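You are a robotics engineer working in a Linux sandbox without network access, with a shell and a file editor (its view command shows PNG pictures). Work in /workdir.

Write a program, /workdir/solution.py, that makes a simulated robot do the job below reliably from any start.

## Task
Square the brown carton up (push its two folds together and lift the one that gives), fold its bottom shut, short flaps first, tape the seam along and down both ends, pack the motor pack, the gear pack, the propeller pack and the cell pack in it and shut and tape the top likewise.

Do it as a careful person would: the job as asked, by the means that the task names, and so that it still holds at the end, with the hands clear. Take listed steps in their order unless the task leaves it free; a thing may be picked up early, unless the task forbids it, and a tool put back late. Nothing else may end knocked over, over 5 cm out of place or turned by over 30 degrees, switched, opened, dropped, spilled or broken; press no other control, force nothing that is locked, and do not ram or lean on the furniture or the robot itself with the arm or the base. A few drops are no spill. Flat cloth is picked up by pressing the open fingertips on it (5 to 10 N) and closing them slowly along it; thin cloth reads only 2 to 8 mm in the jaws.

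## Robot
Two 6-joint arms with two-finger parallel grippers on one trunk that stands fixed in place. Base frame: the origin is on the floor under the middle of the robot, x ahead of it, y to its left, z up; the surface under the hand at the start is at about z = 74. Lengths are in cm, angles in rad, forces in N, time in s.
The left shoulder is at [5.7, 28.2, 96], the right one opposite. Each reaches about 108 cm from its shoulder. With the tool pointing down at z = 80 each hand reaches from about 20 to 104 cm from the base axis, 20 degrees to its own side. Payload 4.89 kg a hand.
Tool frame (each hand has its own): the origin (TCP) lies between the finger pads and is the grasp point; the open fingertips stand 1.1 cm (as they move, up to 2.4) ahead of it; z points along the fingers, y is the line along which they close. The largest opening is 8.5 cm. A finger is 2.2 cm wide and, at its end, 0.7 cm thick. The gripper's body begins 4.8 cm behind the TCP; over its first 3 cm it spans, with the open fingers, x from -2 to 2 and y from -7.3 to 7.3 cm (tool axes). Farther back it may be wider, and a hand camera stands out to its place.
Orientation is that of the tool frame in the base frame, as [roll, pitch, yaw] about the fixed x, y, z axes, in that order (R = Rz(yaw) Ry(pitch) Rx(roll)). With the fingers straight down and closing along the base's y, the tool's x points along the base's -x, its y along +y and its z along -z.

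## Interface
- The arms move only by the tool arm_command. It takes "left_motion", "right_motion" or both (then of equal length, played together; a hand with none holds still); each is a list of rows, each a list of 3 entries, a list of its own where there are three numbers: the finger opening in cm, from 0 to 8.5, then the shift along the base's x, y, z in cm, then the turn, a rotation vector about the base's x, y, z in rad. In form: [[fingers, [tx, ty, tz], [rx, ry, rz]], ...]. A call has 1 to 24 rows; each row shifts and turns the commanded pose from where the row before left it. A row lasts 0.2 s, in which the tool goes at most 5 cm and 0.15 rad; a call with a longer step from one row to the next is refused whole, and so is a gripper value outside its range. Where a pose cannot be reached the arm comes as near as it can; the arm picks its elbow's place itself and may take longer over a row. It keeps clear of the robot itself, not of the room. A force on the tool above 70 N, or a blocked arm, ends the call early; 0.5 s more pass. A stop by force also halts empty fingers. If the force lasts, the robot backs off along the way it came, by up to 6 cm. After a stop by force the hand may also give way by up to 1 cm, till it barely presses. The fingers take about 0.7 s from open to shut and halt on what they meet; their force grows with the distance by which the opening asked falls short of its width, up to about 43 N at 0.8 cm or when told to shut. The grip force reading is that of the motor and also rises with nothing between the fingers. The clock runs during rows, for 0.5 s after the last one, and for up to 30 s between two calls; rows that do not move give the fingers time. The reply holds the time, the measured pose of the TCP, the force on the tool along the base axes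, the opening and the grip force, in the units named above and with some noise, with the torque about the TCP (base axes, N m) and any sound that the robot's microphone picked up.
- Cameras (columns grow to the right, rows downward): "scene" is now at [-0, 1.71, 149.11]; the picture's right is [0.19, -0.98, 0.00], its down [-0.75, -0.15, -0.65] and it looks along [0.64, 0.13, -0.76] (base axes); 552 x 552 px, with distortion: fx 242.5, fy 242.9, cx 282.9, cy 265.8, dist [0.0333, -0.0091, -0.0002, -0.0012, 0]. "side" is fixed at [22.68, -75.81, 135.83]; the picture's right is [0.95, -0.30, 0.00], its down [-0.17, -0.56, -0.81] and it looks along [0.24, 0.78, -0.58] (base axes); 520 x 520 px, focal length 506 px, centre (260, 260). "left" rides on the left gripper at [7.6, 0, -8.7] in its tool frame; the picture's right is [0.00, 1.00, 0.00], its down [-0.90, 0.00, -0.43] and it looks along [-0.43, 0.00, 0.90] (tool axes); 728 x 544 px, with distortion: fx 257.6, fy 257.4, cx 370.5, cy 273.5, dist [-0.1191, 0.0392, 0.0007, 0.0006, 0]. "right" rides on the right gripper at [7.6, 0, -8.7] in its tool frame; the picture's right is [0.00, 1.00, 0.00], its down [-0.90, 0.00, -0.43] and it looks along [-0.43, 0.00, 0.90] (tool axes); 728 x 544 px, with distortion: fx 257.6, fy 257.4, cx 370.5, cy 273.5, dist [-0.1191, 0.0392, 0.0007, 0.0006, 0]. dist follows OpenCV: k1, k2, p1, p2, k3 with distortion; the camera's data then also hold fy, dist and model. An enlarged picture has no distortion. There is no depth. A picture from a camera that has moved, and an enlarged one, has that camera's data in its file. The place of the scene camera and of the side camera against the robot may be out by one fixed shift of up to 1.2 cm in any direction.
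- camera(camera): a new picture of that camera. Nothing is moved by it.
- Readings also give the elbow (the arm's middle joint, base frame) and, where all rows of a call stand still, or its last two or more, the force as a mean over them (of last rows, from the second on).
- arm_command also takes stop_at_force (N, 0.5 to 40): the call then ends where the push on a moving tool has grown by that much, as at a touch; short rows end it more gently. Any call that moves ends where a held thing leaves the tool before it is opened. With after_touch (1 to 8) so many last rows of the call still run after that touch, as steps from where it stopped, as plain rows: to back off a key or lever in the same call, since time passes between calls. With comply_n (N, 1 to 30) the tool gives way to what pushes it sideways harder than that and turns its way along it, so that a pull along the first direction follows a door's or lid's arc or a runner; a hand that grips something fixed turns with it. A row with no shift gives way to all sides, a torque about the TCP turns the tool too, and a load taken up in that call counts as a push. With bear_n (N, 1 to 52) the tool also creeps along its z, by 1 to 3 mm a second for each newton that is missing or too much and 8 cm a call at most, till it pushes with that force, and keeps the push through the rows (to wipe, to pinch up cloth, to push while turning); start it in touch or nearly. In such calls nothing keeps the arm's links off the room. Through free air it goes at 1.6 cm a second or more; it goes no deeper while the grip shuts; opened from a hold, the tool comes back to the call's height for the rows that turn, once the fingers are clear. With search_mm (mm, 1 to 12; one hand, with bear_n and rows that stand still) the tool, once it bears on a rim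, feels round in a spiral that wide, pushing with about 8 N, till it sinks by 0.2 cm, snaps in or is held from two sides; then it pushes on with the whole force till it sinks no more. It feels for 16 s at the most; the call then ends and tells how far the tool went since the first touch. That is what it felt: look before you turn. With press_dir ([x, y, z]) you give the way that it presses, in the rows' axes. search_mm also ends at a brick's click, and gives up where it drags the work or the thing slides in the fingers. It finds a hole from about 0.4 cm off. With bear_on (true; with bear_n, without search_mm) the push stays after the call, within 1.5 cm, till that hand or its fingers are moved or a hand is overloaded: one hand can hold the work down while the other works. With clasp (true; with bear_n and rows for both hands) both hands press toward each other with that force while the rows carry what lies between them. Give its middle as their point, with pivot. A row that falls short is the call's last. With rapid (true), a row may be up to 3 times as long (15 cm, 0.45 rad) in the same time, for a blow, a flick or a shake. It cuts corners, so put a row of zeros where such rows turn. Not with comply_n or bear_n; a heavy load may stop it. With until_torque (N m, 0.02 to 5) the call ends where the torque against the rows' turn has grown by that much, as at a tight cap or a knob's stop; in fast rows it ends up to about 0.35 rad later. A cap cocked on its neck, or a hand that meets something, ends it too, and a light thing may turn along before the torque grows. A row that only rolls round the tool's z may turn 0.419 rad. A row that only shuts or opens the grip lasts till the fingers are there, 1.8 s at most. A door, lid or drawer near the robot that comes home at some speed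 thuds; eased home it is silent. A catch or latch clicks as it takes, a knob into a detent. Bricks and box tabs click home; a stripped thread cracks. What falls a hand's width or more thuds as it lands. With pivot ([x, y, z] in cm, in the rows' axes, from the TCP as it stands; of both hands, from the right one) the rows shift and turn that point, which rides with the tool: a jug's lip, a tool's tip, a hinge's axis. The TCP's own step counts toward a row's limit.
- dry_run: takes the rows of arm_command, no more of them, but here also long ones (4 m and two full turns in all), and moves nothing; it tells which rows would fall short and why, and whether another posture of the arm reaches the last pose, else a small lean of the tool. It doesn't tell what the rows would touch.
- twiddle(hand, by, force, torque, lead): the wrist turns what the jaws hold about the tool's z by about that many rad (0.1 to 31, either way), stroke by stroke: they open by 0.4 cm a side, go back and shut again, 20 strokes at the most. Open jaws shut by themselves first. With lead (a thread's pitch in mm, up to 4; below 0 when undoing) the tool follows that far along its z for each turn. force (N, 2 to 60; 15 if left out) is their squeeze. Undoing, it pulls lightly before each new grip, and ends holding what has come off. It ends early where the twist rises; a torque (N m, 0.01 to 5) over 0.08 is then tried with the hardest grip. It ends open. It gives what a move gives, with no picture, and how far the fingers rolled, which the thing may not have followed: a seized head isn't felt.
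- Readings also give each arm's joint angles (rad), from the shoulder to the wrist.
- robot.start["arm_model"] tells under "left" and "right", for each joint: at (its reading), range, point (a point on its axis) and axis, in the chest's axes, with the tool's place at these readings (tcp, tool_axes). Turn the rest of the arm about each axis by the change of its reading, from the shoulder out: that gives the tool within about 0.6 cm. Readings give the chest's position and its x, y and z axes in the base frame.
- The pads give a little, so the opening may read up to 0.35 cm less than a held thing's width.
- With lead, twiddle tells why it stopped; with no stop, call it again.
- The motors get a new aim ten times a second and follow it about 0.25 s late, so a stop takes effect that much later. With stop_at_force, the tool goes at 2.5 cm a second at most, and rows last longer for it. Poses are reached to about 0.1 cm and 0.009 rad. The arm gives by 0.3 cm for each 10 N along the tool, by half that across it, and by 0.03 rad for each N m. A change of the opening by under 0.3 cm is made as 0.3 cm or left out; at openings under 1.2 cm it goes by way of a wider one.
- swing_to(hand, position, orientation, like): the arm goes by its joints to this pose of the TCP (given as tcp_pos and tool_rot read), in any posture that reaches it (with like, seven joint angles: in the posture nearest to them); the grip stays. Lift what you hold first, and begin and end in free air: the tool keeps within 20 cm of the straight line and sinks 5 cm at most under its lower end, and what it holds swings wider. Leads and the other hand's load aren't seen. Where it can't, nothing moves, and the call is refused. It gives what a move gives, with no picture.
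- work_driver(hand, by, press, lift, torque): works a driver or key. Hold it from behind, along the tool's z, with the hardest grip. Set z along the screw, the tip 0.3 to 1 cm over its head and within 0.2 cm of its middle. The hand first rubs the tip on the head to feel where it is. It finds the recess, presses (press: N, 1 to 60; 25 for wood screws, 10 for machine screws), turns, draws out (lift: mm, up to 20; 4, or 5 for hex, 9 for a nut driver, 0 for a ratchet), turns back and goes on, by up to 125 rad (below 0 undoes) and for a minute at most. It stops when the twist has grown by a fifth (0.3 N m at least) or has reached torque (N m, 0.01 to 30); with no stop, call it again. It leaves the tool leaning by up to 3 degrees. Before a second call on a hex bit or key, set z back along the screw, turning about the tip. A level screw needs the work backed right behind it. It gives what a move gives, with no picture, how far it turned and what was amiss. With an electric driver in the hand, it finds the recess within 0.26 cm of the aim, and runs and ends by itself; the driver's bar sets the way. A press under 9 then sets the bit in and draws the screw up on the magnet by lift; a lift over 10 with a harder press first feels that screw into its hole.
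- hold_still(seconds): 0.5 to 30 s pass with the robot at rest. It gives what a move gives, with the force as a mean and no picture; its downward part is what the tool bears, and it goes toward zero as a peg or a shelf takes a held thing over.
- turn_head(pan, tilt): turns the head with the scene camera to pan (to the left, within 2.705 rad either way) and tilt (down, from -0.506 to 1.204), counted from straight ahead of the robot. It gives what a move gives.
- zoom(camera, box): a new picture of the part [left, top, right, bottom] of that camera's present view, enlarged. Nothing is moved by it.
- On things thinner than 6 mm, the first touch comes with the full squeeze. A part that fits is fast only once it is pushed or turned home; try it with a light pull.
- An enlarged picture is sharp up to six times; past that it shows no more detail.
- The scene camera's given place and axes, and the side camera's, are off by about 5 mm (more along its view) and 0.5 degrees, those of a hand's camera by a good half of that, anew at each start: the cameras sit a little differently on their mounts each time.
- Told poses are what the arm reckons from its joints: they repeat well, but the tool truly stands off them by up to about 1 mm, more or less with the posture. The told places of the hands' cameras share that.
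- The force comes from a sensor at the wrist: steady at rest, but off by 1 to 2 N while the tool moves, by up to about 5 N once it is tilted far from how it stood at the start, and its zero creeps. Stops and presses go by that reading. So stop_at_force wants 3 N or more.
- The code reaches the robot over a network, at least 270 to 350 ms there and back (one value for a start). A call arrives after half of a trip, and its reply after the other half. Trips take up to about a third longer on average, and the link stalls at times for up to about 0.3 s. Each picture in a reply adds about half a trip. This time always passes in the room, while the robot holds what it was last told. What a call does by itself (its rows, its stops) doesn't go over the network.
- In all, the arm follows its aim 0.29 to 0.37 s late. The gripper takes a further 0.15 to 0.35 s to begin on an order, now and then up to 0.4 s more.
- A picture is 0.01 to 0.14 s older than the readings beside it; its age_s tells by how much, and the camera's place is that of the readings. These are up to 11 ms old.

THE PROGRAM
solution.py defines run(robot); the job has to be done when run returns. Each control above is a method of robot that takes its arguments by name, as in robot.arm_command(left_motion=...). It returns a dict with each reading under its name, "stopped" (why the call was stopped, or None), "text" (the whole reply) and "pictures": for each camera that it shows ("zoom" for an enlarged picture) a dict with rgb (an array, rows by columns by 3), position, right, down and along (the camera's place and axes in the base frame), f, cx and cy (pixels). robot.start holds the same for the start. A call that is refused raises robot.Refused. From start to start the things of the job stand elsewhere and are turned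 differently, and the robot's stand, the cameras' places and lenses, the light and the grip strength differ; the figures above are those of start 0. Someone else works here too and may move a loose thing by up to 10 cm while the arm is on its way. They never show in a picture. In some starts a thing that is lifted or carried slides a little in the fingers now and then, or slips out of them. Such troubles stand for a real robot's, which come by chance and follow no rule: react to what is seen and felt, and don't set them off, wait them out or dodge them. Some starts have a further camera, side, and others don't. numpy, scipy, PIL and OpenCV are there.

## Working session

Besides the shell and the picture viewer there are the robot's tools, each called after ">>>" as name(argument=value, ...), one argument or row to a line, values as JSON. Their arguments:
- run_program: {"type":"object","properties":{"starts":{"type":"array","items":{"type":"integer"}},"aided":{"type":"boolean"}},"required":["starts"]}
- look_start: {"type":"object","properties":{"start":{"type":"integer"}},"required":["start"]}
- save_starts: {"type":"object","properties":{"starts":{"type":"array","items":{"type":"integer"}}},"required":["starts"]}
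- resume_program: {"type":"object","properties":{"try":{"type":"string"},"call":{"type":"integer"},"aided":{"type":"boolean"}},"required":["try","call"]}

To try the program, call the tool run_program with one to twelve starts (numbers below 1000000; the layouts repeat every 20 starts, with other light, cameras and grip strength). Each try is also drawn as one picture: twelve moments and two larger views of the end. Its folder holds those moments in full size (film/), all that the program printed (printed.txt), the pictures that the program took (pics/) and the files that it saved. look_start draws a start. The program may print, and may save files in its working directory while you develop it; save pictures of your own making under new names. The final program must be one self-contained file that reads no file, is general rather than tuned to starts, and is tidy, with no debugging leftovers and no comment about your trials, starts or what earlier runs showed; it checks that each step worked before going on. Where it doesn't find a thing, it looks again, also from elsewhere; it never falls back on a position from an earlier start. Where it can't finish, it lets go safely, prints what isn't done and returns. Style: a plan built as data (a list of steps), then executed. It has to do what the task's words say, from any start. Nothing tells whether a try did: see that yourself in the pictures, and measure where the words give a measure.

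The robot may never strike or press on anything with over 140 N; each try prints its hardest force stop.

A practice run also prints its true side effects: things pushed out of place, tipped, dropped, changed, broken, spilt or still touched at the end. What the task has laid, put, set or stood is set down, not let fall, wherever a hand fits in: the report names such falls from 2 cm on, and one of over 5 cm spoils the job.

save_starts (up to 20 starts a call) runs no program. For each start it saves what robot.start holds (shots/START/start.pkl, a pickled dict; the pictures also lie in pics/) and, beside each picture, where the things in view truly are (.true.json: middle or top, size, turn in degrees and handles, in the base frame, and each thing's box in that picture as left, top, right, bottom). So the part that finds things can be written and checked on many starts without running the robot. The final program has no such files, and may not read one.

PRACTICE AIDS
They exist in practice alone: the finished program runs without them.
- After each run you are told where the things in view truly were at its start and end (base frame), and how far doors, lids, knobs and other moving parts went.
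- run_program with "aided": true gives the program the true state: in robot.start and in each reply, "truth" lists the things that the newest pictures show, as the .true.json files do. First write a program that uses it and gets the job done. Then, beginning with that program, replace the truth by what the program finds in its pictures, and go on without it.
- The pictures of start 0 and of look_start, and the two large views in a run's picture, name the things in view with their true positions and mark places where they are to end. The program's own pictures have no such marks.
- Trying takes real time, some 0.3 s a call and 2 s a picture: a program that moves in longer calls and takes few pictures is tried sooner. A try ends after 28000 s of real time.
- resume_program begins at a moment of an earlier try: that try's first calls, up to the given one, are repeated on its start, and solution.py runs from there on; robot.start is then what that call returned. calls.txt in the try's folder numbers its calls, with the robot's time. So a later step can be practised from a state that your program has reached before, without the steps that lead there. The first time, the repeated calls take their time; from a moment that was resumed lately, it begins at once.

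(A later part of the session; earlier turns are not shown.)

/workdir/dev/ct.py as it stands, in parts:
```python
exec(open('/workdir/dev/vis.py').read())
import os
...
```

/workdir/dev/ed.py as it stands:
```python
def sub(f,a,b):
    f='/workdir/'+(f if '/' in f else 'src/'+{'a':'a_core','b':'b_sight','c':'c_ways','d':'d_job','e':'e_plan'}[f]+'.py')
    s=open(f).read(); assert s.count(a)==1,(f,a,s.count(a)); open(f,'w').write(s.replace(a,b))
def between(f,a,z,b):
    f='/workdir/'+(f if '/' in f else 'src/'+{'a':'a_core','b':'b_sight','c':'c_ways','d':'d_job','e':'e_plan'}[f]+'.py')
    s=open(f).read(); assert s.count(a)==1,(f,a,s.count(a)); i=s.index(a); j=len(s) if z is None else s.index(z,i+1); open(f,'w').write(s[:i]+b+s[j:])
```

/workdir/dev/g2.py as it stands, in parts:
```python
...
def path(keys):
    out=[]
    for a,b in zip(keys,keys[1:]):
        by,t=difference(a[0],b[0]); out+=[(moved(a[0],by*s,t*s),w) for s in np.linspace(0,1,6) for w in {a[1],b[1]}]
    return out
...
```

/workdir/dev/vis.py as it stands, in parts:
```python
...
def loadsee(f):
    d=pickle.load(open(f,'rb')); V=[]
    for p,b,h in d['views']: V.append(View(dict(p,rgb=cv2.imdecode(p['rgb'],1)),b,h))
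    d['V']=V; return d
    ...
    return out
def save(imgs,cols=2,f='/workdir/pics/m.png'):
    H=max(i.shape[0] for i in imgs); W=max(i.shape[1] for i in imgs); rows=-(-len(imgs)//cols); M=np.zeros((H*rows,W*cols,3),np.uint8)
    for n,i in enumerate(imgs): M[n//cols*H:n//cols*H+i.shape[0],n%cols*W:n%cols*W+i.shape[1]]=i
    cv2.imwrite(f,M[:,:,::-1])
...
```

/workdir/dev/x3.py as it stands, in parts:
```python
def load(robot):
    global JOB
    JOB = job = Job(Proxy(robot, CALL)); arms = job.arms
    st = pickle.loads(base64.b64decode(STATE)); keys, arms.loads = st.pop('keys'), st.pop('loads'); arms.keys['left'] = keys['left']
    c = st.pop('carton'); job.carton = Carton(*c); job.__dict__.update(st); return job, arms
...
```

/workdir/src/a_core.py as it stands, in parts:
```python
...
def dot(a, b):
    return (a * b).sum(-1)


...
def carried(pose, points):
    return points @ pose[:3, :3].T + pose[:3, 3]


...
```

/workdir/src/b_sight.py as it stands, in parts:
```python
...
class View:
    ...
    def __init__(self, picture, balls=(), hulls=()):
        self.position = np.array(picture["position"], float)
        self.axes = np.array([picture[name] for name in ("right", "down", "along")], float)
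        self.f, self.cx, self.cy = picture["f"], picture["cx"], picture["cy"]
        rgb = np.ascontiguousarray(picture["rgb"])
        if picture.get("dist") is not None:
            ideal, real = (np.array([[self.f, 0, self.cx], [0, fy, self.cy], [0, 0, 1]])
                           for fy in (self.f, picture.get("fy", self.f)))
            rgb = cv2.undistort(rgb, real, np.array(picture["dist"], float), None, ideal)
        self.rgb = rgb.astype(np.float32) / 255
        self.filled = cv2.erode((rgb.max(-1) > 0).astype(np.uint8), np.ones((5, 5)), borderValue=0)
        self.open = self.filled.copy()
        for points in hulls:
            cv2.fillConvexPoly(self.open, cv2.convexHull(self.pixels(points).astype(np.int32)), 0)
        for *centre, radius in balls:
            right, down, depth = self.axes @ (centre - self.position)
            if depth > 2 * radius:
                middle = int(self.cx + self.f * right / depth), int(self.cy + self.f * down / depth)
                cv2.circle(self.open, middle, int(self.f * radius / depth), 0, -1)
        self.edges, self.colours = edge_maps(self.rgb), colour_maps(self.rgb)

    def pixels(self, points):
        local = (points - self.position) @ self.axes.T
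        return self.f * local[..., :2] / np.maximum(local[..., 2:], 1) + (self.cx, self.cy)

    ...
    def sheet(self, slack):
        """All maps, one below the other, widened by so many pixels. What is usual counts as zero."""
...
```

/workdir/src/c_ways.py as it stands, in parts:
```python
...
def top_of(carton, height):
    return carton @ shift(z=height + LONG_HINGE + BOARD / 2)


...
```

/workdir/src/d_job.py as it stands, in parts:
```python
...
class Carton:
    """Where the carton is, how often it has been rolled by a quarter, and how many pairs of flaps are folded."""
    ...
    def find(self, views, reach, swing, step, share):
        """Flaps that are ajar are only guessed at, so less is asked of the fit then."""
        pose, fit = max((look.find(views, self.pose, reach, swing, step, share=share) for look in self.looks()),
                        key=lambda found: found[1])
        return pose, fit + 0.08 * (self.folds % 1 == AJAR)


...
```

>>> run_program(
  starts=[120,122,127,131,136,138],
)

```text
start 120: the program ran to its end; ended at 889 s after 369 calls; force stops 0; side effects: none; picture: runs/085_start120/film.png
truly, at the start (base frame, cm): brown carton middle [42.0, -12.7, 74.2], turned -119.0 degrees; motor pack middle [53.4, 13.5, 75.9], turned 118.0 degrees; brown carton inside top [38.5, -10.8, 81.8], turned -119.0 degrees; gear pack middle [61.4, 17.7, 75.7], turned 118.0 degrees; propeller pack middle [47.8, 24.1, 75.6], turned 118.0 degrees; cell pack middle [55.8, 28.3, 76.0], turned 118.0 degrees; packing tray middle [54.6, 20.9, 74.7], turned 28.0 degrees; carton leaflet middle [76.3, -17.8, 87.3], turned -92.0 degrees; brown carton left top flap middle [50.4, -13.9, 74.8], turned to 0.0 degrees (shut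 90.0, open 0.0); brown carton front top flap middle [49.3, -16.7, 74.2], turned to 0.0 degrees (shut 90.0, open 0.0); brown carton back top flap middle [42.1, -29.9, 75.1], turned to 0.0 degrees (shut 90.0, open 0.0); brown carton left wall middle [43.4, -10.1, 74.8], turned to 2.0 degrees (shut 90.0, open 0.0); brown carton right top flap middle [40.3, -32.3, 74.4], turned to -0.0 degrees (shut 90.0, open 0.0); brown carton back wall middle [34.7, -25.8, 75.1], turned to 178.0 degrees (shut 90.0, open 0.0); brown carton right wall middle [33.3, -28.4, 74.4], turned to 2.0 degrees (shut 90.0, open 0.0); blue tape gun middle [44.4, -49.2, 76.9], turned -9.0 degrees
truly, at the end (base frame, cm): brown carton middle [49.1, -18.8, 78.7], turned -112.0 degrees; motor pack middle [43.3, -11.9, 76.2], turned 68.0 degrees; brown carton inside top [42.0, -16.0, 74.8], turned -112.0 degrees; gear pack middle [40.2, -20.5, 76.0], turned 69.0 degrees; propeller pack middle [43.3, -12.0, 78.9], turned 69.0 degrees; cell pack middle [40.2, -20.2, 78.9], turned 67.0 degrees; blue tape gun middle [43.8, -49.1, 76.9], turned -10.0 degrees; brown carton right top flap middle [39.2, -22.6, 82.9], turned to 89.9 degrees (shut 90.0, open 0.0)
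truly, parts that move: brown carton left top flap turns from 90 (shut) to 0 (open) degrees: 0 at the start, 0 to 100.6 on the way, 89.9 at the end; brown carton front top flap turns from 90 (shut) to 0 (open) degrees: 0 at the start, -16 to 90.3 on the way, 90.2 at the end; brown carton back top flap turns from 90 (shut) to 0 (open) degrees: 0 at the start, 0 to 90.2 on the way, 90.2 at the end; brown carton left wall turns from 90 (shut) to 0 (open) degrees: 2 at the start, 2 to 135 on the way, 87.6 at the end; brown carton right top flap turns from 90 (shut) to 0 (open) degrees: -0 at the start, -0 to 99.8 on the way, 89.9 at the end; brown carton back wall turns from 90 (shut) to 0 (open) degrees: 178 at the start, 45 to 178 on the way, 92.4 at the end; brown carton right wall turns from 90 (shut) to 0 (open) degrees: 2 at the start, 2 to 135 on the way, 87.6 at the end; brown carton back bottom flap turns from 90 (shut) to 0 (open) degrees: 0 at the start, -13.4 to 90.3 on the way, 90 at the end
e the top @314 776s
  317 grasp slide 0.2 turn 0.3 fit 0.92 err 
  325 795s move:1252 r3 l[-2.2 -1.6 12.6] R[5.6 -2.3 -4.4]w2.23 [11.02 -4.07 95.  ] heard: rip, snap, rip
  352 840s move:1252 r2 l[0.6 0.4 13.9] R[-5.3 -2.3 -1.1]w2.21 [-11.49  -5.8   35.  ] heard: snap, rip
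  354 844s move:1252 r7 l[0.3 -0.5 13.5] R[0.0 -2.2 -3.7]w2.21 [-15.49   4.    55.  ] heard: snap
  355 846s tape:2033 r5 L[-0.5 -0.9 0.8]w6.05 r[0.2 -2.4 -3.8] STOP row 3 (left hand): the held thing left the tool; 
#39 put the tape gun back after the top @356 847s
  358 grasp slide 0.0 turn -0.3 fit 0.80 err 
  360 862s set_down:tape gun r8 l[-0.9 -1.0 0.7] R[0.0 -0.1 0.7]w2.21 STOP row 4 (right hand): the force on the tool changed
  363 see_thing tape gun [34.1 -49.1 -9.4] fit 0.47
#40 check the top's tape @363 866s
  366 carton 3,4 moved [-0.3 -0.0 -0.3] fit 0.41
  368 carton 3,4 moved [-0.2 0.1 0.3] fit 0.47
#41 slide the tray back if it was moved @368 882s
#42 take the hands clear @368 882s
Done.
END @369 889s

start 122: the program ran to its end; ended at 1263 s after 480 calls; force stops 0; side effects: none; picture: runs/085_start122/film.png
truly, at the start (base frame, cm): brown carton middle [75.4, -16.2, 74.2], turned -12.0 degrees; motor pack middle [63.2, 15.7, 75.9], turned -77.0 degrees; brown carton inside top [74.5, -20.1, 81.8], turned -12.0 degrees; gear pack middle [54.5, 13.6, 75.7], turned -77.0 degrees; propeller pack middle [66.0, 4.0, 75.6], turned -77.0 degrees; cell pack middle [57.2, 2.0, 76.0], turned -77.0 degrees; brown carton left bottom flap middle [70.7, -23.4, 74.8], turned to 0.0 degrees (shut 90.0, open 0.0); brown carton front bottom flap middle [73.6, -24.4, 74.2], turned to 0.0 degrees (shut 90.0, open 0.0); brown carton left wall middle [72.4, -15.6, 74.8], turned to 2.0 degrees (shut 90.0, open 0.0); packing tray middle [60.2, 8.8, 74.7], turned -167.0 degrees; brown carton back bottom flap middle [88.3, -27.6, 75.1], turned to 0.0 degrees (shut 90.0, open 0.0); brown carton left top flap middle [74.1, -7.8, 74.8], turned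 to 0.0 degrees (shut 90.0, open 0.0); brown carton front top flap middle [77.1, -8.0, 74.2], turned to 0.0 degrees (shut 90.0, open 0.0); brown carton right bottom flap middle [91.3, -27.8, 74.4], turned to -0.0 degrees (shut 90.0, open 0.0); brown carton back wall middle [90.0, -19.4, 75.1], turned to 178.0 degrees (shut 90.0, open 0.0)
truly, at the end (base frame, cm): motor pack middle [91.3, -21.3, 76.2], turned -153.0 degrees; brown carton inside top [87.6, -23.2, 74.8], turned -153.0 degrees; gear pack middle [83.3, -25.2, 76.0], turned -154.0 degrees; propeller pack middle [91.4, -21.3, 78.9], turned -153.0 degrees; cell pack middle [83.3, -25.3, 78.9], turned -153.0 degrees
truly, parts that move: brown carton left bottom flap turns from 90 (shut) to 0 (open) degrees: 0 at the start, 0 to 91.6 on the way, 89.7 at the end; brown carton front bottom flap turns from 90 (shut) to 0 (open) degrees: 0 at the start, 0 to 90.2 on the way, 90 at the end; brown carton left wall turns from 90 (shut) to 0 (open) degrees: 2 at the start, 2 to 135 on the way, 87.6 at the end; brown carton back bottom flap turns from 90 (shut) to 0 (open) degrees: 0 at the start, -13.3 to 90.3 on the way, 90 at the end; brown carton left top flap turns from 90 (shut) to 0 (open) degrees: 0 at the start, 0 to 92.9 on the way, 90 at the end; brown carton front top flap turns from 90 (shut) to 0 (open) degrees: 0 at the start, -16.1 to 90.3 on the way, 90.2 at the end; brown carton right bottom flap turns from 90 (shut) to 0 (open) degrees: -0 at the start, -0 to 93.7 on the way, 89.7 at the end; brown carton back wall turns from 90 (shut) to 0 (open) degrees: 178 at the start, 45 to 178 on the way, 92.4 at the end
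442 1160s set_down:tape gun r13 l[-1.1 -1.1 -0.6] R[-1.3 -0.3 -0.5]w2.31 STOP row 11 (right hand): the force on the tool change
  445 see_thing tape gun [109.4 -46.8 39.1] fit 0.48
#40 check the top's tape @445 1164s
  448 carton 3,4 moved [-0.3 0.5 0.3] fit 0.48
  451 carton 3,4 moved [-0.4 0.4 0.3] fit 0.38
#41 slide the tray back if it was moved @451 1186s
  453 carton 3,4 moved [-0.3 0.4 0.4] fit 0.43
  search drag [ 39. -26. 189.   8.] room 11.6 at 7
  456 1198s drag:1627 r24 l[0.8 -1.0 0.7] R[-0.1 0.0 1.9]w0.00 STOP row 8 (right hand): the force on the tool changed
  464 carton 3,4 moved [0.1 0.5 -19.3] fit 0.40
  468 carton 3,4 moved [-0.1 0.5 -18.9] fit 0.40
  468 carton 3,4 moved [-0.0 0.5 -18.9] fit 0.40
  search drag [-14. -14. 179.   4.] room 5.0 at 5
  471 1242s drag:1627 r12 L[-0.0 -0.7 -0.6]w0.00 r[-0.4 -0.6 0.7] STOP row 12 (left hand): the force on the tool changed
  479 slide_tray tray [59.8 9.0 11.4] fit 0.47
#42 take the hands clear @479 1258s
Done.
END @480 1263s

start 127: the program ran to its end; ended at 914 s after 373 calls; force stops 0; side effects: none; picture: runs/085_start127/film.png
truly, at the start (base frame, cm): brown carton middle [40.5, -20.0, 74.2], turned -90.0 degrees; motor pack middle [50.4, 18.6, 75.9], turned -54.0 degrees; brown carton inside top [36.5, -20.0, 81.8], turned -90.0 degrees; gear pack middle [43.0, 13.3, 75.7], turned -54.0 degrees; propeller pack middle [57.4, 8.9, 75.6], turned -54.0 degrees; cell pack middle [50.0, 3.6, 76.0], turned -54.0 degrees; packing tray middle [50.2, 11.1, 74.7], turned -144.0 degrees; carton leaflet middle [70.5, -27.5, 87.3], turned -90.0 degrees; brown carton back top flap middle [48.9, -35.0, 75.1], turned to 0.0 degrees (shut 90.0, open 0.0); brown carton right top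 flap middle [48.5, -38.0, 74.4], turned to -0.0 degrees (shut 90.0, open 0.0); blue tape gun middle [45.6, -59.5, 76.9], turned 0.0 degrees; brown carton left top flap middle [48.5, -17.0, 74.8], turned to 0.0 degrees (shut 90.0, open 0.0); brown carton back wall middle [40.5, -35.0, 75.1], turned to 178.0 degrees (shut 90.0, open 0.0); brown carton right wall middle [40.5, -38.0, 74.4], turned to 2.0 degrees (shut 90.0, open 0.0); brown carton left wall middle [40.5, -17.0, 74.8], turned to 2.0 degrees (shut 90.0, open 0.0); brown carton front top flap middle [48.9, -20.0, 74.2], turned to 0.0 degrees (shut 90.0, open 0.0)
truly, at the end (base frame, cm): brown carton middle [49.6, -25.9, 78.7], turned -120.0 degrees; motor pack middle [44.7, -18.5, 76.2], turned -119.0 degrees; brown carton inside top [43.0, -22.0, 74.8], turned -120.0 degrees; gear pack middle [40.3, -26.5, 76.0], turned -120.0 degrees; propeller pack middle [44.9, -18.3, 78.9], turned -121.0 degrees; cell pack middle [40.4, -26.4, 78.9], turned -120.0 degrees; brown carton right top flap middle [39.2, -28.1, 82.9], turned to 90.0 degrees (shut 90.0, open 0.0); brown carton front top flap middle [46.3, -23.9, 83.3], turned to 90.2 degrees (shut 90.0, open 0.0); brown carton right wall middle [37.4, -31.4, 78.7], turned to 87.7 degrees (shut 90.0, open 0.0)
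truly, parts that move: brown carton back top flap turns from 90 (shut) to 0 (open) degrees: 0 at the start, 0 to 90.3 on the way, 90.3 at the end; brown carton right top flap turns from 90 (shut) to 0 (open) degrees: -0 at the start, -0 to 98.5 on the way, 90 at the end; brown carton left top flap turns from 90 (shut) to 0 (open) degrees: 0 at the start, 0 to 98.5 on the way, 90 at the end; brown carton back wall turns from 90 (shut) to 0 (open) degrees: 178 at the start, 45 to 178 on the way, 92.3 at the end; brown carton right wall turns from 90 (shut) to 0 (open) degrees: 2 at the start, 2 to 135 on the way, 87.7 at the end; brown carton left wall turns from 90 (shut) to 0 (open) degrees: 2 at the start, 2 to 135 on the way, 87.7 at the end; brown carton front top flap turns from 90 (shut) to 0 (open) degrees: 0 at the start, -15.3 to 90.3 on the way, 90.2 at the end; brown carton right bottom flap turns from 90 (shut) to 0 (open) degrees: -0 at the start, -0 to 97.1 on the way, 89.7 at the end
.8 12.0] R[6.0 0.7 -1.6]w2.20 [11.21 -4.07 95.  ] heard: rip, snap, rip
  350 832s move:1252 r2 l[2.0 -0.5 13.8] R[-3.3 -0.7 1.7]w2.20 [-11.82  -5.8   35.  ] heard: snap, rip
  352 836s move:1252 r7 l[1.2 -1.1 13.2] R[1.3 -0.7 -0.6]w2.20 [-15.82   4.    55.  ] heard: snap
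#39 put the tape gun back after the top @353 838s
  355 grasp slide 0.0 turn -0.3 fit 0.70 err 
  357 854s set_down:tape gun r8 l[0.7 -2.5 -0.6] R[0.6 0.1 -3.2]w2.20 STOP row 5 (right hand): the force on the tool changed
  360 see_thing tape gun [35.5 -62.7 4.9] fit 0.27
  363 fallen tape gun views 1 reach 14 [35.4 -61.9 75.1] up [-0.0 -0.1 1.0] fit 0.31
  368 fallen tape gun views 2 reach 4 [35.8 -62.2 74.0] up [0.0 0.0 1.0] fit 0.25
  368 search_for tape gun [35.8 -62.0 2.9] fit 0.32
#40 check the top's tape @368 889s
  370 carton 3,4 moved [-0.3 0.0 -0.3] fit 0.36
  372 carton 3,4 moved [-0.2 0.2 0.0] fit 0.38
#41 slide the tray back if it was moved @372 907s
#42 take the hands clear @372 907s
Done.
END @373 914s

start 131: the program ran to its end; ended at 972 s after 386 calls; force stops 0; side effects: none; picture: runs/085_start131/film.png
truly, at the start (base frame, cm): brown carton middle [52.7, -28.2, 74.2], turned -90.0 degrees; motor pack middle [71.9, 9.3, 75.9], turned -117.0 degrees; brown carton inside top [48.8, -28.2, 81.8], turned -90.0 degrees; gear pack middle [63.9, 13.4, 75.7], turned -117.0 degrees; propeller pack middle [66.5, -1.4, 75.6], turned -117.0 degrees; cell pack middle [58.5, 2.7, 76.0], turned -117.0 degrees; packing tray middle [65.2, 6.0, 74.7], turned 153.0 degrees; carton leaflet middle [75.8, -32.9, 87.3], turned -88.0 degrees; brown carton back top flap middle [61.2, -43.1, 75.1], turned to 0.0 degrees (shut 90.0, open 0.0); brown carton back wall middle [52.8, -43.2, 75.1], turned to 178.0 degrees (shut 90.0, open 0.0); brown carton back bottom flap middle [44.5, -43.3, 75.1], turned to 0.0 degrees (shut 90.0, open 0.0); blue tape gun middle [53.1, -64.8, 76.9], turned 11.0 degrees; brown carton front top flap middle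 [61.1, -28.1, 74.2], turned to 0.0 degrees (shut 90.0, open 0.0); brown carton left top flap middle [60.7, -25.1, 74.8], turned to 0.0 degrees (shut 90.0, open 0.0); brown carton left wall middle [52.7, -25.2, 74.8], turned to 2.0 degrees (shut 90.0, open 0.0); brown carton front bottom flap middle [44.4, -28.3, 74.2], turned to 0.0 degrees (shut 90.0, open 0.0)
truly, at the end (base frame, cm): brown carton middle [54.7, -28.7, 78.7], turned -122.0 degrees; motor pack middle [50.3, -21.6, 76.2], turned -122.0 degrees; brown carton inside top [48.2, -24.7, 74.8], turned -122.0 degrees; gear pack middle [45.4, -29.3, 76.0], turned -121.0 degrees; propeller pack middle [50.3, -21.4, 78.9], turned -121.0 degrees; cell pack middle [45.3, -29.4, 78.9], turned -121.0 degrees; brown carton right top flap middle [44.2, -30.7, 82.9], turned to 90.0 degrees (shut 90.0, open 0.0); brown carton right wall middle [42.4, -34.0, 78.7], turned to 87.5 degrees (shut 90.0, open 0.0); brown carton front top flap middle [51.4, -26.7, 83.3], turned to 90.2 degrees (shut 90.0, open 0.0); brown carton back top flap middle [44.6, -23.2, 83.3], turned to 90.3 degrees (shut 90.0, open 0.0)
truly, parts that move: brown carton back top flap turns from 90 (shut) to 0 (open) degrees: 0 at the start, 0 to 90.3 on the way, 90.3 at the end; brown carton back wall turns from 90 (shut) to 0 (open) degrees: 178 at the start, 45 to 178 on the way, 92.5 at the end; brown carton back bottom flap turns from 90 (shut) to 0 (open) degrees: 0 at the start, -14.2 to 90.3 on the way, 90 at the end; brown carton front top flap turns from 90 (shut) to 0 (open) degrees: 0 at the start, -16.2 to 90.3 on the way, 90.2 at the end; brown carton left top flap turns from 90 (shut) to 0 (open) degrees: 0 at the start, 0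 to 94.6 on the way, 90 at the end; brown carton left wall turns from 90 (shut) to 0 (open) degrees: 2 at the start, 2 to 135 on the way, 87.5 at the end; brown carton front bottom flap turns from 90 (shut) to 0 (open) degrees: 0 at the start, 0 to 90.3 on the way, 90 at the end; brown carton left bottom flap turns from 90 (shut) to 0 (open) degrees: 0 at the start, 0 to 91.3 on the way, 89.7 at the end
 R[-2.9 2.1 0.5]w2.21 [-11.75  -5.8   35.  ] heard: snap, rip
  364 893s move:1252 r7 l[1.7 2.1 13.4] R[0.9 2.2 -1.7]w2.21 [-15.75   4.    55.  ] heard: snap
  365 895s tape:2033 r5 L[0.4 0.8 0.2]w5.92 r[1.7 2.5 -1.5] STOP row 3 (left hand): the held thing left the tool; 
#39 put the tape gun back after the top @366 896s
  368 grasp slide 0.0 turn 0.9 fit 0.62 err 
  370 913s set_down:tape gun r8 l[0.8 1.1 0.7] R[-0.7 1.2 -2.9]w2.21 STOP row 5 (right hand): the force on the tool changed
  373 see_thing tape gun [42.7 -70.1 14.7] fit 0.27
  376 fallen tape gun views 1 reach 14 [43.1 -69.3 74.7] up [-0.0 -0.1 1.0] fit 0.29
  381 fallen tape gun views 2 reach 4 [43.5 -69.0 74.1] up [-0.0 -0.0 1.0] fit 0.25
  381 search_for tape gun [43.5 -69.0 13.2] fit 0.31
#40 check the top's tape @381 947s
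  383 carton 3,4 moved [0.3 0.6 0.3] fit 0.44
  385 carton 3,4 moved [-0.4 0.3 0.3] fit 0.38
#41 slide the tray back if it was moved @385 965s
#42 take the hands clear @385 965s
Done.
END @386 972s

start 136: the program ran to its end; ended at 1201 s after 474 calls; force stops 0; side effects: none; picture: runs/085_start136/film.png
truly, at the start (base frame, cm): brown carton middle [50.1, -10.4, 74.2], turned -66.0 degrees; motor pack middle [54.6, 15.0, 75.9], turned 159.0 degrees; brown carton inside top [46.5, -12.0, 81.8], turned -66.0 degrees; gear pack middle [57.9, 23.4, 75.7], turned 159.0 degrees; propeller pack middle [43.4, 19.4, 75.6], turned 159.0 degrees; cell pack middle [46.7, 27.8, 76.0], turned 159.0 degrees; brown carton back wall middle [56.2, -24.1, 75.1], turned to 178.0 degrees (shut 90.0, open 0.0); packing tray middle [50.6, 21.4, 74.7], turned 69.0 degrees; brown carton back bottom flap middle [48.5, -27.5, 75.1], turned to 0.0 degrees (shut 90.0, open 0.0); brown carton back top flap middle [63.8, -20.7, 75.1], turned to 0.0 degrees (shut 90.0, open 0.0); brown carton right bottom flap middle [50.1, -30.1, 74.4], turned to -0.0 degrees (shut 90.0, open 0.0); blue tape gun middle [61.1, -45.1, 76.9], turned -2.0 degrees; brown carton front bottom flap middle [42.4, -13.8, 74.2], turned to 0.0 degrees (shut 90.0, open 0.0); brown carton front top flap middle [57.8, -7.0, 74.2], turned to 0.0 degrees (shut 90.0, open 0.0); brown carton left wall middle [48.9, -7.6, 74.8], turned to 2.0 degrees (shut 90.0, open 0.0); brown carton left bottom flap middle [41.6, -10.9, 74.8], turned to 0.0 degrees (shut 90.0, open 0.0)
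truly, at the end (base frame, cm): brown carton middle [57.8, -22.8, 78.7], turned -122.0 degrees; motor pack middle [53.5, -15.1, 76.2], turned -121.0 degrees; brown carton inside top [51.2, -18.8, 74.8], turned -122.0 degrees; gear pack middle [48.7, -22.4, 76.0], turned 58.0 degrees; propeller pack middle [53.4, -15.2, 78.9], turned -120.0 degrees; cell pack middle [48.7, -22.4, 78.9], turned 148.0 degrees; brown carton right top flap middle [47.4, -24.8, 82.9], turned to 90.0 degrees (shut 90.0, open 0.0)
truly, parts that move: brown carton back wall turns from 90 (shut) to 0 (open) degrees: 178 at the start, 45 to 178 on the way, 92 at the end; brown carton back bottom flap turns from 90 (shut) to 0 (open) degrees: 0 at the start, -14.1 to 90.3 on the way, 90 at the end; brown carton back top flap turns from 90 (shut) to 0 (open) degrees: 0 at the start, 0 to 90.3 on the way, 90.3 at the end; brown carton right bottom flap turns from 90 (shut) to 0 (open) degrees: -0 at the start, -0 to 94.5 on the way, 89.7 at the end; brown carton front bottom flap turns from 90 (shut) to 0 (open) degrees: 0 at the start, 0 to 90.3 on the way, 90 at the end; brown carton front top flap turns from 90 (shut) to 0 (open) degrees: 0 at the start, -16.3 to 90.3 on the way, 90.3 at the end; brown carton left wall turns from 90 (shut) to 0 (open) degrees: 2 at the start, 2 to 135 on the way, 88 at the end; brown carton left bottom flap turns from 90 (shut) to 0 (open) degrees: 0 at the start, 0 to 94.1 on the way, 89.7 at the end
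@413 1075s
  415 grasp slide -0.2 turn 1.2 fit 0.77 err 
  426 1096s move:1252 r3 l[0.6 -0.4 11.8] R[4.5 -2.5 -8.9]w2.20 [11.46 -4.07 95.  ] heard: rip, snap, rip
  438 1115s hold_flaps:2007 r6 L[0.5 -0.5 0.8]w6.08 r[-0.1 -2.6 -7.6] STOP row 3 (left hand): the held thing left the tool; 
  457 1150s move:1252 r2 l[1.0 0.8 12.9] R[-7.3 -3.1 -5.0]w2.20 [-11.67  -5.8   35.  ] heard: snap, rip
  459 1154s move:1252 r7 l[1.0 0.7 13.2] R[-0.4 -2.3 -8.1]w2.20 [-15.67   4.    55.  ] heard: snap
#39 put the tape gun back after the top @460 1156s
  462 grasp slide 0.1 turn 0.3 fit 0.71 err 
  464 1172s set_down:tape gun r8 l[0.6 -0.3 0.3] R[0.4 1.8 0.1]w2.20 STOP row 5 (right hand): the force on the tool changed
  467 see_thing tape gun [51.3 -48.1 4.6] fit 0.31
#40 check the top's tape @467 1176s
  470 carton 3,4 moved [0.4 0.5 1.0] fit 0.42
  472 carton 3,4 moved [-0.0 0.0 2.3] fit 0.35
#41 slide the tray back if it was moved @472 1192s
#42 take the hands clear @472 1192s
Done.
END @474 1201s

start 138: the program ran to its end; ended at 863 s after 356 calls; force stops 0; side effects: none; picture: runs/085_start138/film.png
truly, at the start (base frame, cm): brown carton middle [45.6, -17.7, 74.2], turned -88.0 degrees; motor pack middle [50.7, 3.8, 75.9], turned 170.0 degrees; brown carton inside top [41.6, -17.9, 81.8], turned -88.0 degrees; gear pack middle [52.3, 12.7, 75.7], turned 170.0 degrees; propeller pack middle [38.9, 5.9, 75.6], turned 170.0 degrees; cell pack middle [40.4, 14.7, 76.0], turned 170.0 degrees; packing tray middle [45.6, 9.3, 74.7], turned 80.0 degrees; brown carton back top flap middle [54.5, -32.4, 75.1], turned to 0.0 degrees (shut 90.0, open 0.0); brown carton back wall middle [46.1, -32.7, 75.1], turned to 178.0 degrees (shut 90.0, open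 0.0); brown carton right top flap middle [54.2, -35.4, 74.4], turned to -0.0 degrees (shut 90.0, open 0.0); brown carton right wall middle [46.2, -35.8, 74.4], turned to 2.0 degrees (shut 90.0, open 0.0); carton leaflet middle [71.9, -24.2, 87.3], turned -89.0 degrees; brown carton back bottom flap middle [37.7, -33.0, 75.1], turned to 0.0 degrees (shut 90.0, open 0.0); brown carton right bottom flap middle [38.2, -36.0, 74.4], turned to -0.0 degrees (shut 90.0, open 0.0); brown carton left top flap middle [53.4, -14.4, 74.8], turned to 0.0 degrees (shut 90.0, open 0.0); brown carton left wall middle [45.5, -14.7, 74.8], turned to 2.0 degrees (shut 90.0, open 0.0)
truly, at the end (base frame, cm): brown carton middle [50.8, -25.7, 78.7], turned -120.0 degrees; motor pack middle [46.2, -18.5, 76.2], turned -119.0 degrees; brown carton inside top [44.1, -21.9, 74.8], turned -120.0 degrees; gear pack middle [41.7, -26.5, 76.0], turned 61.0 degrees; propeller pack middle [46.3, -18.6, 78.9], turned -119.0 degrees; cell pack middle [41.7, -26.3, 78.9], turned 60.0 degrees; brown carton right top flap middle [40.5, -28.1, 82.9], turned to 89.9 degrees (shut 90.0, open 0.0); brown carton right wall middle [38.7, -31.5, 78.7], turned to 87.6 degrees (shut 90.0, open 0.0); brown carton front top flap middle [47.5, -23.8, 83.3], turned to 90.2 degrees (shut 90.0, open 0.0)
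truly, parts that move: brown carton back top flap turns from 90 (shut) to 0 (open) degrees: 0 at the start, 0 to 90.2 on the way, 90.2 at the end; brown carton back wall turns from 90 (shut) to 0 (open) degrees: 178 at the start, 45 to 178 on the way, 92.4 at the end; brown carton right top flap turns from 90 (shut) to 0 (open) degrees: -0 at the start, -0 to 98.8 on the way, 89.9 at the end; brown carton right wall turns from 90 (shut) to 0 (open) degrees: 2 at the start, 2 to 135 on the way, 87.6 at the end; brown carton back bottom flap turns from 90 (shut) to 0 (open) degrees: 0 at the start, -13 to 90.3 on the way, 90 at the end; brown carton right bottom flap turns from 90 (shut) to 0 (open) degrees: -0 at the start, -0 to 96 on the way, 89.7 at the end; brown carton left top flap turns from 90 (shut) to 0 (open) degrees: 0 at the start, 0 to 98.1 on the way, 89.9 at the end; brown carton left wall turns from 90 (shut) to 0 (open) degrees: 2 at the start, 2 to 135 on the way, 87.6 at the end
 tape the top @301 747s
  304 grasp slide -0.1 turn -0.3 fit 0.64 err 
  311 766s move:1252 r3 l[2.8 -1.1 11.6] R[4.4 0.9 -6.6]w2.20 [11.05 -4.07 95.  ] heard: rip, snap, rip
  339 812s move:1252 r2 l[2.5 2.7 13.6] R[-4.7 -1.2 -3.9]w2.20 [-11.83  -5.8   35.  ] heard: snap, rip
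  341 817s move:1252 r7 l[2.1 2.4 13.6] R[0.2 -0.3 -6.3]w2.20 [-15.83   4.    55.  ] heard: snap
  342 818s tape:2033 r5 L[0.8 -0.6 -0.6]w5.96 r[0.1 -0.8 -6.3] STOP row 3 (left hand): the held thing left the tool; 
#39 put the tape gun back after the top @343 820s
  345 grasp slide 0.1 turn 0.5 fit 0.64 err 
  347 837s set_down:tape gun r8 l[1.3 -0.4 0.1] R[1.0 -0.8 -0.7]w2.20 STOP row 4 (right hand): the force on the tool changed
  350 see_thing tape gun [44.8 -68.3 -5.6] fit 0.38
#40 check the top's tape @350 840s
  353 carton 3,4 moved [0.2 0.0 1.0] fit 0.42
  355 carton 3,4 moved [0.0 -0.1 -1.0] fit 0.48
#41 slide the tray back if it was moved @355 856s
#42 take the hands clear @355 856s
Done.
END @356 863s
```

```bash
cd /workdir; for s in 120 122 127 131 136 138; do echo "== $s"; grep -h "Could not" runs/085_start$s/printed.txt | cut -c1-170; done
cat > dev/sheet.py <<'E'
"""sheet.py RUN : for each start of a run, the hand cameras' tape pictures (bottom, top) and the end view"""
import sys,glob,json,cv2,numpy as np,os
rows=[]
for d in sorted(x for r in sys.argv[1:] for x in glob.glob(f'/workdir/runs/{r}*')):
    P=[(int(os.path.basename(f).split('_')[0]),os.path.basename(f).split('_')[1][:-4],f) for f in glob.glob(d+'/pics/*.png')]; P.sort()
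    def cam(f): return json.load(open(f[:-4]+'.json'))
    pairs=[]
    for a,b in zip(P,P[1:]):
        if (a[1],b[1])==('left','right') and b[0]-a[0]>1:
            A,B=cam(a[2]),cam(b[2]); g=np.linalg.norm(np.array(A['position'])-B['position'])
            if np.dot(A['along'][:2],B['along'][:2])<0 and 40<g<75 and abs(A['position'][2]-B['position'][2])<9: pairs.append((a[2],b[2]))
    print(os.path.basename(d),[(os.path.basename(a)[:3],os.path.basename(b)[:3]) for a,b in pairs])
    lo=[p for p in pairs if cam(p[0])['position'][2]>106]; hi=[p for p in pairs if cam(p[0])['position'][2]<=106]
    fs=[*(lo[-1] if lo else (None,None)),*(hi[-1] if hi else (None,None))]
    T=[cv2.resize(cv2.imread(f)[40:370,200:540],(250,243),interpolation=cv2.INTER_AREA) if f else np.zeros((243,250,3),np.uint8) for f in fs]
    cv2.putText(T[0],d.split('start')[1],(4,20),0,0.7,(255,255,255),2); rows.append(np.hstack(T))
if len(rows)>4:
    if len(rows)%2: rows.append(rows[0]*0)
    rows=[np.hstack(rows[i:i+2]) for i in range(0,len(rows),2)]
cv2.imwrite('/workdir/pics/m.png',np.vstack(rows))
E
python3 dev/sheet.py 085
```

```text
== 120
== 122
== 127
== 131
== 136
Could not tape the bottom: what the right hand held has slipped out.
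Could not tape the top: the tape did not take hold on the carton's end.
== 138
085_start120 [('179', '182'), ('412', '414')]
085_start122 [('114', '116'), ('239', '242'), ('501', '504')]
085_start127 [('176', '179'), ('418', '420')]
085_start131 [('194', '197'), ('432', '434')]
085_start136 [('228', '231'), ('520', '523')]
085_start138 [('399', '401')]
```

View /workdir/pics/m.png

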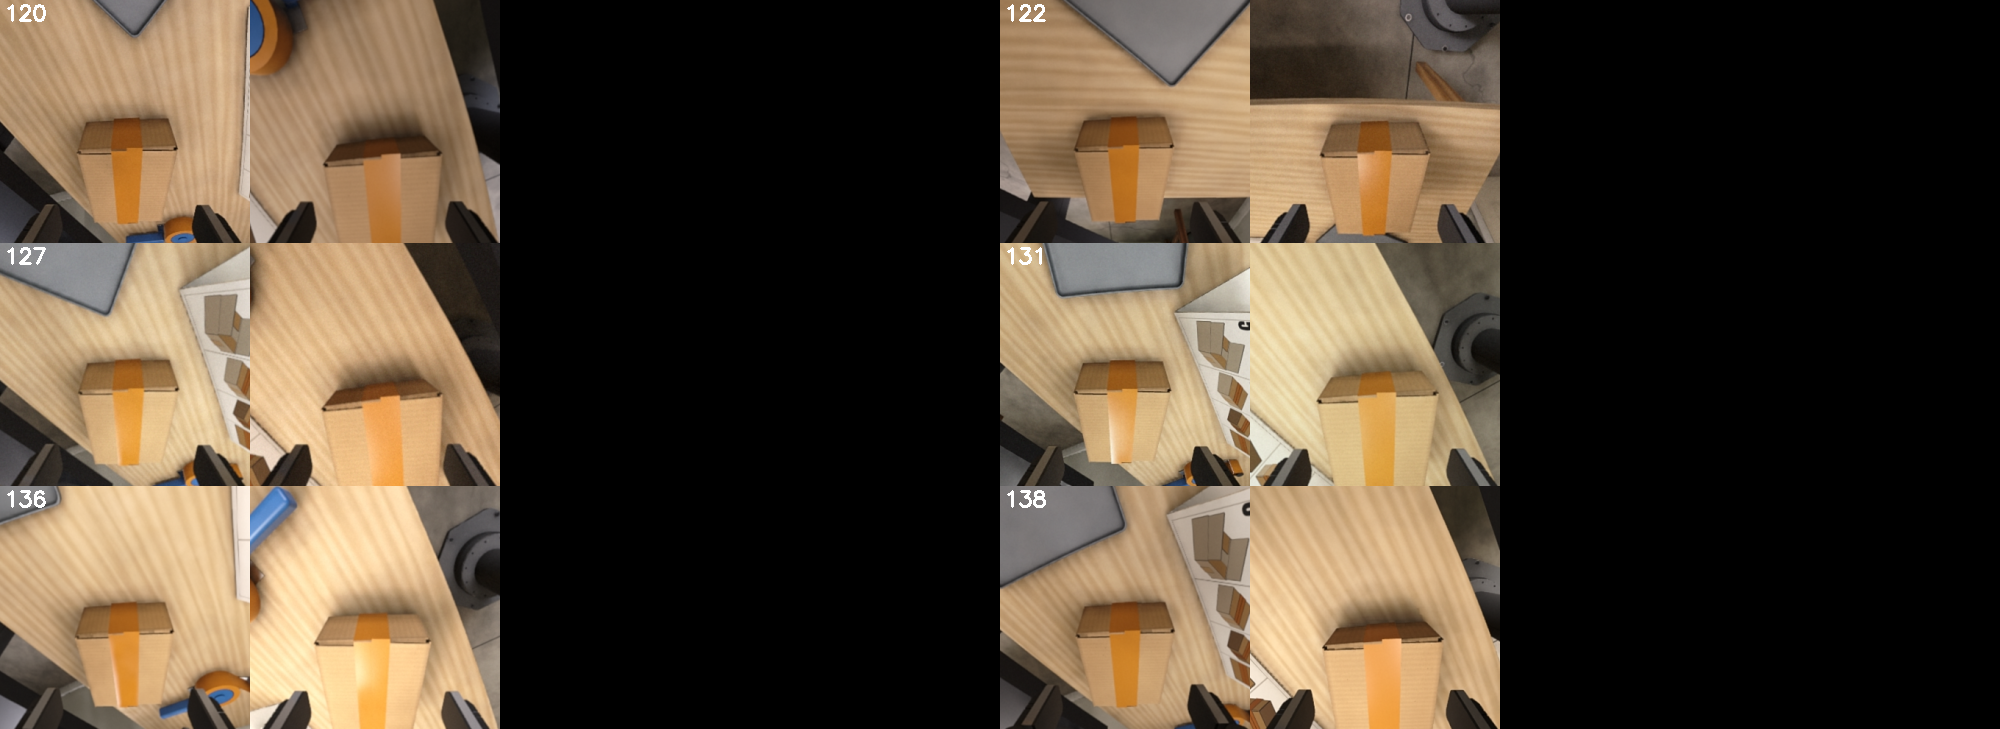

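```bash
cd /workdir; python3 - <<'E'
exec(open('dev/ed.py').read())
between('dev/sheet.py',"    lo=[p for p","    T=[cv2","    fs=[*(pairs[-2] if len(pairs)>1 else (None,None)),*pairs[-1]] if pairs else [None]*4\n")
sub('dev/sheet.py',"np.dot(A['along'][:2],B['along'][:2])<0 and 40<g<75 and abs(A['position'][2]-B['position'][2])<9","30<g<75 and abs(A['position'][2]-B['position'][2])<12 and max(A['position'][2],B['position'][2])<126")
sub('dev/sheet.py',"[40:370,200:540],(250,243)","[150:400,240:500],(200,192)")
sub('dev/sheet.py',"np.zeros((243,250,3)","np.zeros((192,200,3)")
E
python3 dev/sheet.py 085; awk '/^#13/,/^#15/' runs/085_start136/printed.txt | grep -v "rip$" | cut -c1-170 | head -24; awk '/^#37/,/^#39/' runs/085_start136/printed.txt | cut -c1-170 | head -40
```

```text
085_start120 [('179', '182'), ('345', '347'), ('412', '414')]
085_start122 [('114', '116'), ('145', '147'), ('239', '242'), ('501', '504')]
085_start127 [('176', '179'), ('418', '420')]
085_start131 [('194', '197'), ('432', '434')]
085_start136 [('228', '231'), ('520', '523')]
085_start138 [('170', '172'), ('399', '401')]
#13 tape the bottom @84 242s
  85 245s travel:445 r24 l[0.8 1.0 4.9] R[-0.4 -1.6 -3.2]w0.00 STOP row 10 (right hand): the held thing left the tool heard: thud
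  87 snap 
Could not tape the bottom: what the right hand held has slipped out.
#10 have the tape gun at hand while holding the bottom @89 251s
  91 fallen tape gun views 1 reach 14 [35.9 -30.3 77.2] up [0.4 -0.9 -0.0] fit 0.41
  97 fallen tape gun views 2 reach 4 [35.9 -30.5 77.1] up [0.4 -0.9 0.1] fit 0.31
  97 search_for tape gun [37.2 -28.2 -16.6] fit 0.03
  search taping_grasp [ 33.  10. -20.] room -7.5 at 4
  99 see_thing tape gun [36.2 -30.6 -24.7] fit 0.24
  110 345s set_down:tape gun r13 l[0.6 -0.3 4.3] R[-0.2 -2.1 -5.1]w3.35 STOP row 10 (right hand): the force on the tool change
  113 see_thing tape gun [63.8 -44.6 33.2] fit 0.41
  115 fallen tape gun views 1 reach 14 [63.7 -44.2 74.1] up [0.0 0.1 1.0] fit 0.26
  120 fallen tape gun views 2 reach 4 [63.7 -44.0 74.0] up [0.0 -0.0 1.0] fit 0.19
  120 search_for tape gun [63.9 -44.2 33.0] fit 0.28
#11 see where the bottom's seam lies @120 375s
  122 carton 1,2 moved [-0.2 0.9 0.9] fit 0.33
  124 carton 1,2 moved [-0.1 0.8 -0.2] fit 0.28
#12 take the tape gun for the bottom @124 389s
  127 see_thing tape gun [64.0 -45.1 36.0] fit 0.32
  132 grasp slide 0.2 turn 0.1 fit 0.65 err 
#13 tape the bottom @134 418s
  136 grasp slide -0.0 turn 1.3 fit 0.63 err 
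  159 457s hold_flaps:2007 r7 L[-0.1 -0.6 -0.1]w6.05 r[0.1 -2.5 -6.7] STOP row 3 (left hand): the held thing left the tool; 
#37 take the tape gun for the top @347 923s
  350 see_thing tape gun [51.3 -48.0 4.4] fit 0.36
  355 grasp slide 0.4 turn 0.6 fit 0.79 err 
#38 tape the top @357 955s
  360 grasp slide -0.3 turn -3.4 fit 0.59 err 
  LAST  387 1004s move:1252 r3 l[-0.3 -0.5 11.7] R[6.7 -3.2 -9.6]w2.27 [10.46 -2.33 95.  ]
  LAST  388 1005s move:1252 r3 l[-0.7 -0.8 12.2] R[6.9 -3.2 -9.7]w2.27 [10.38 -0.6  95.  ]
  LAST  389 1008s move:1252 r6 l[0.0 -0.6 12.1] R[0.2 -3.2 -8.1]w2.20 [12.88 -5.8  95.  ]
  LAST tape:2021 tape_wall:1286
  390 snap 
Could not tape the top: the tape did not take hold on the carton's end.
#35 have the tape gun at hand while holding the top @391 1010s
  394 grasp slide 0.1 turn -0.3 fit 0.55 err 
  396 1030s set_down:tape gun r8 l[1.1 1.3 5.1] R[0.2 1.2 -1.3]w2.20 STOP row 3 (right hand): the force on the tool changed
#36 see where the top's seam lies @398 1033s
  400 carton 3,4 moved [-0.2 0.5 -0.8] fit 0.29
  403 carton 3,4 moved [-0.3 0.2 -2.1] fit 0.29
#37 take the tape gun for the top @403 1045s
  406 see_thing tape gun [51.5 -48.1 5.6] fit 0.34
  411 grasp slide 0.4 turn 0.0 fit 0.82 err 
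#38 tape the top @413 1075s
  415 grasp slide -0.2 turn 1.2 fit 0.77 err 
  426 1096s move:1252 r3 l[0.6 -0.4 11.8] R[4.5 -2.5 -8.9]w2.20 [11.46 -4.07 95.  ] heard: rip, snap, rip
  438 1115s hold_flaps:2007 r6 L[0.5 -0.5 0.8]w6.08 r[-0.1 -2.6 -7.6] STOP row 3 (left hand): the held thing left the tool; 
  457 1150s move:1252 r2 l[1.0 0.8 12.9] R[-7.3 -3.1 -5.0]w2.20 [-11.67  -5.8   35.  ] heard: snap, rip
  459 1154s move:1252 r7 l[1.0 0.7 13.2] R[-0.4 -2.3 -8.1]w2.20 [-15.67   4.    55.  ] heard: snap
#39 put the tape gun back after the top @460 1156s
```

View /workdir/pics/m.png

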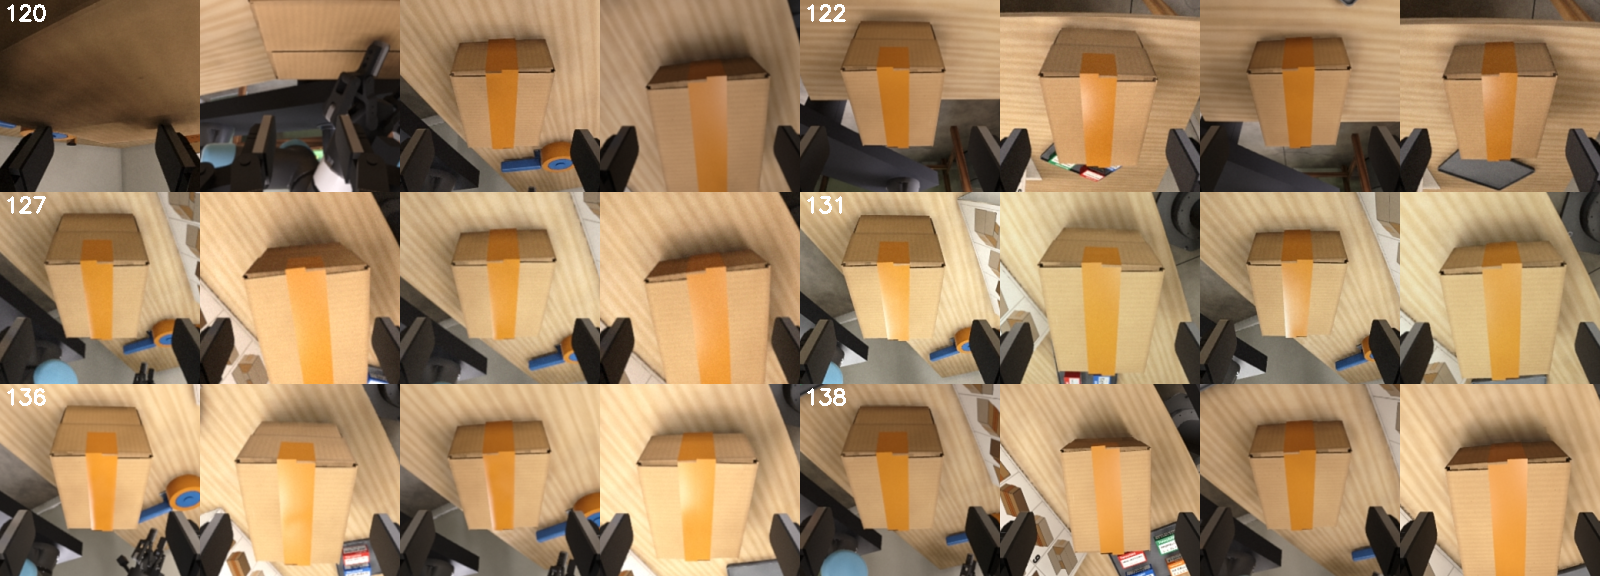

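```bash
cd /workdir; grep -rn -i "snap\b" backup/src_060/d_job.py dev/*.md 2>/dev/null | head; python3 - <<'E'
exec(open('/workdir/dev/vis.py').read())
out=[]
for r,n in (('085_start131','383'),('085_start131','385'),('085_start136','470'),('085_start136','472')):
    d=loadsee(f'runs/{r}/see{n}.pkl'); c=Carton(*d['carton']); p,f=c.find(d['V'],*d['args']); top=top_of(p,c.height); v=d['V'][0]
    e=np.sign(carried(np.linalg.inv(top),v.position)[0])
    y,z=np.meshgrid(np.linspace(-5,5,300),np.linspace(1,-10,330)); P=np.stack([0*y+e*10.7,y,z],-1); uv=v.pixels(carried(top,P)).astype(np.float32)
    im=(cv2.remap(v.rgb,uv[...,0],uv[...,1],cv2.INTER_CUBIC).clip(0,1)**0.7*255).astype(np.uint8).copy()
    for k in range(0,10): cv2.putText(im,str(k),(2,int((1+k)*30)+4),0,0.4,(255,255,255),1)
    out.append(im)
save(out,4)
E
```

```text
backup/src_060/d_job.py:124:            if "snap" in self.arms.sounds:
```

View /workdir/pics/m.png

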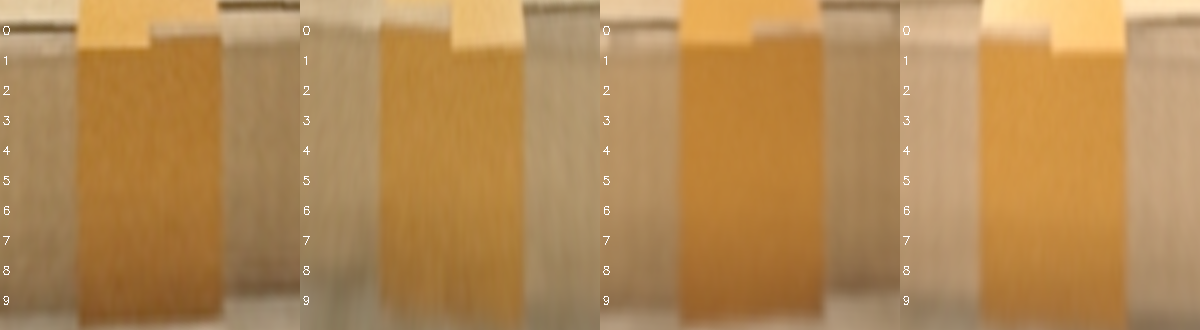

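```bash
cd /workdir; python3 - <<'E'
exec(open('/workdir/dev/vis.py').read())
out=[]
for r in ('085_start131','085_start136'):
  for f in sorted(glob.glob(f'runs/{r}/see*.pkl')):
    d=pickle.load(open(f,'rb'))
    if d['step']!=15: continue
    d=loadsee(f); c=Carton(*d['carton']); p,f=c.find(d['V'],*d['args']); top=top_of(p,c.height); v=d['V'][0]
    e=np.sign(carried(np.linalg.inv(top),v.position)[0])
    y,z=np.meshgrid(np.linspace(-5,5,300),np.linspace(1,-10,330)); P=np.stack([0*y+e*10.7,y,z],-1); uv=v.pixels(carried(top,P)).astype(np.float32)
    im=(cv2.remap(v.rgb,uv[...,0],uv[...,1],cv2.INTER_CUBIC).clip(0,1)**0.7*255).astype(np.uint8).copy()
    for k in range(0,10): cv2.putText(im,str(k),(2,int((1+k)*30)+4),0,0.4,(255,255,255),1)
    out.append(im)
save(out,4)
E
for s in 120 122 127 131 136 138; do awk '/^#13/,/^#14/' runs/085_start$s/printed.txt | grep snap | cut -c1-130; done
```

```text
  137 329s move:1252 r3 l[-0.3 -1.8 13.8] R[-4.2 -1.3 -2.2]w2.23 [-12.03  -5.8   49.  ] heard: snap
  173 443s move:1252 r3 l[0.7 0.1 12.2] R[-2.8 -0.5 -4.3]w2.20 [-12.1  -5.8  49. ] heard: snap
  133 317s move:1252 r3 l[1.9 -2.4 12.0] R[-1.2 -2.0 -1.5]w2.20 [-11.99  -5.8   49.  ] heard: snap
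  142 345s move:1252 r3 l[1.3 1.4 13.0] R[-1.5 1.6 -1.2]w2.21 [-12.59  -5.8   55.  ] heard: snap
  87 snap 
  180 494s move:1252 r3 l[1.7 -0.4 13.4] R[-3.0 -1.7 -7.0]w2.20 [-12.18  -5.8   49.  ] heard: snap
  128 306s move:1252 r3 l[2.1 0.5 15.5] R[-1.7 -1.1 -6.5]w2.20 [-12.37  -5.8   49.  ] heard: snap
```

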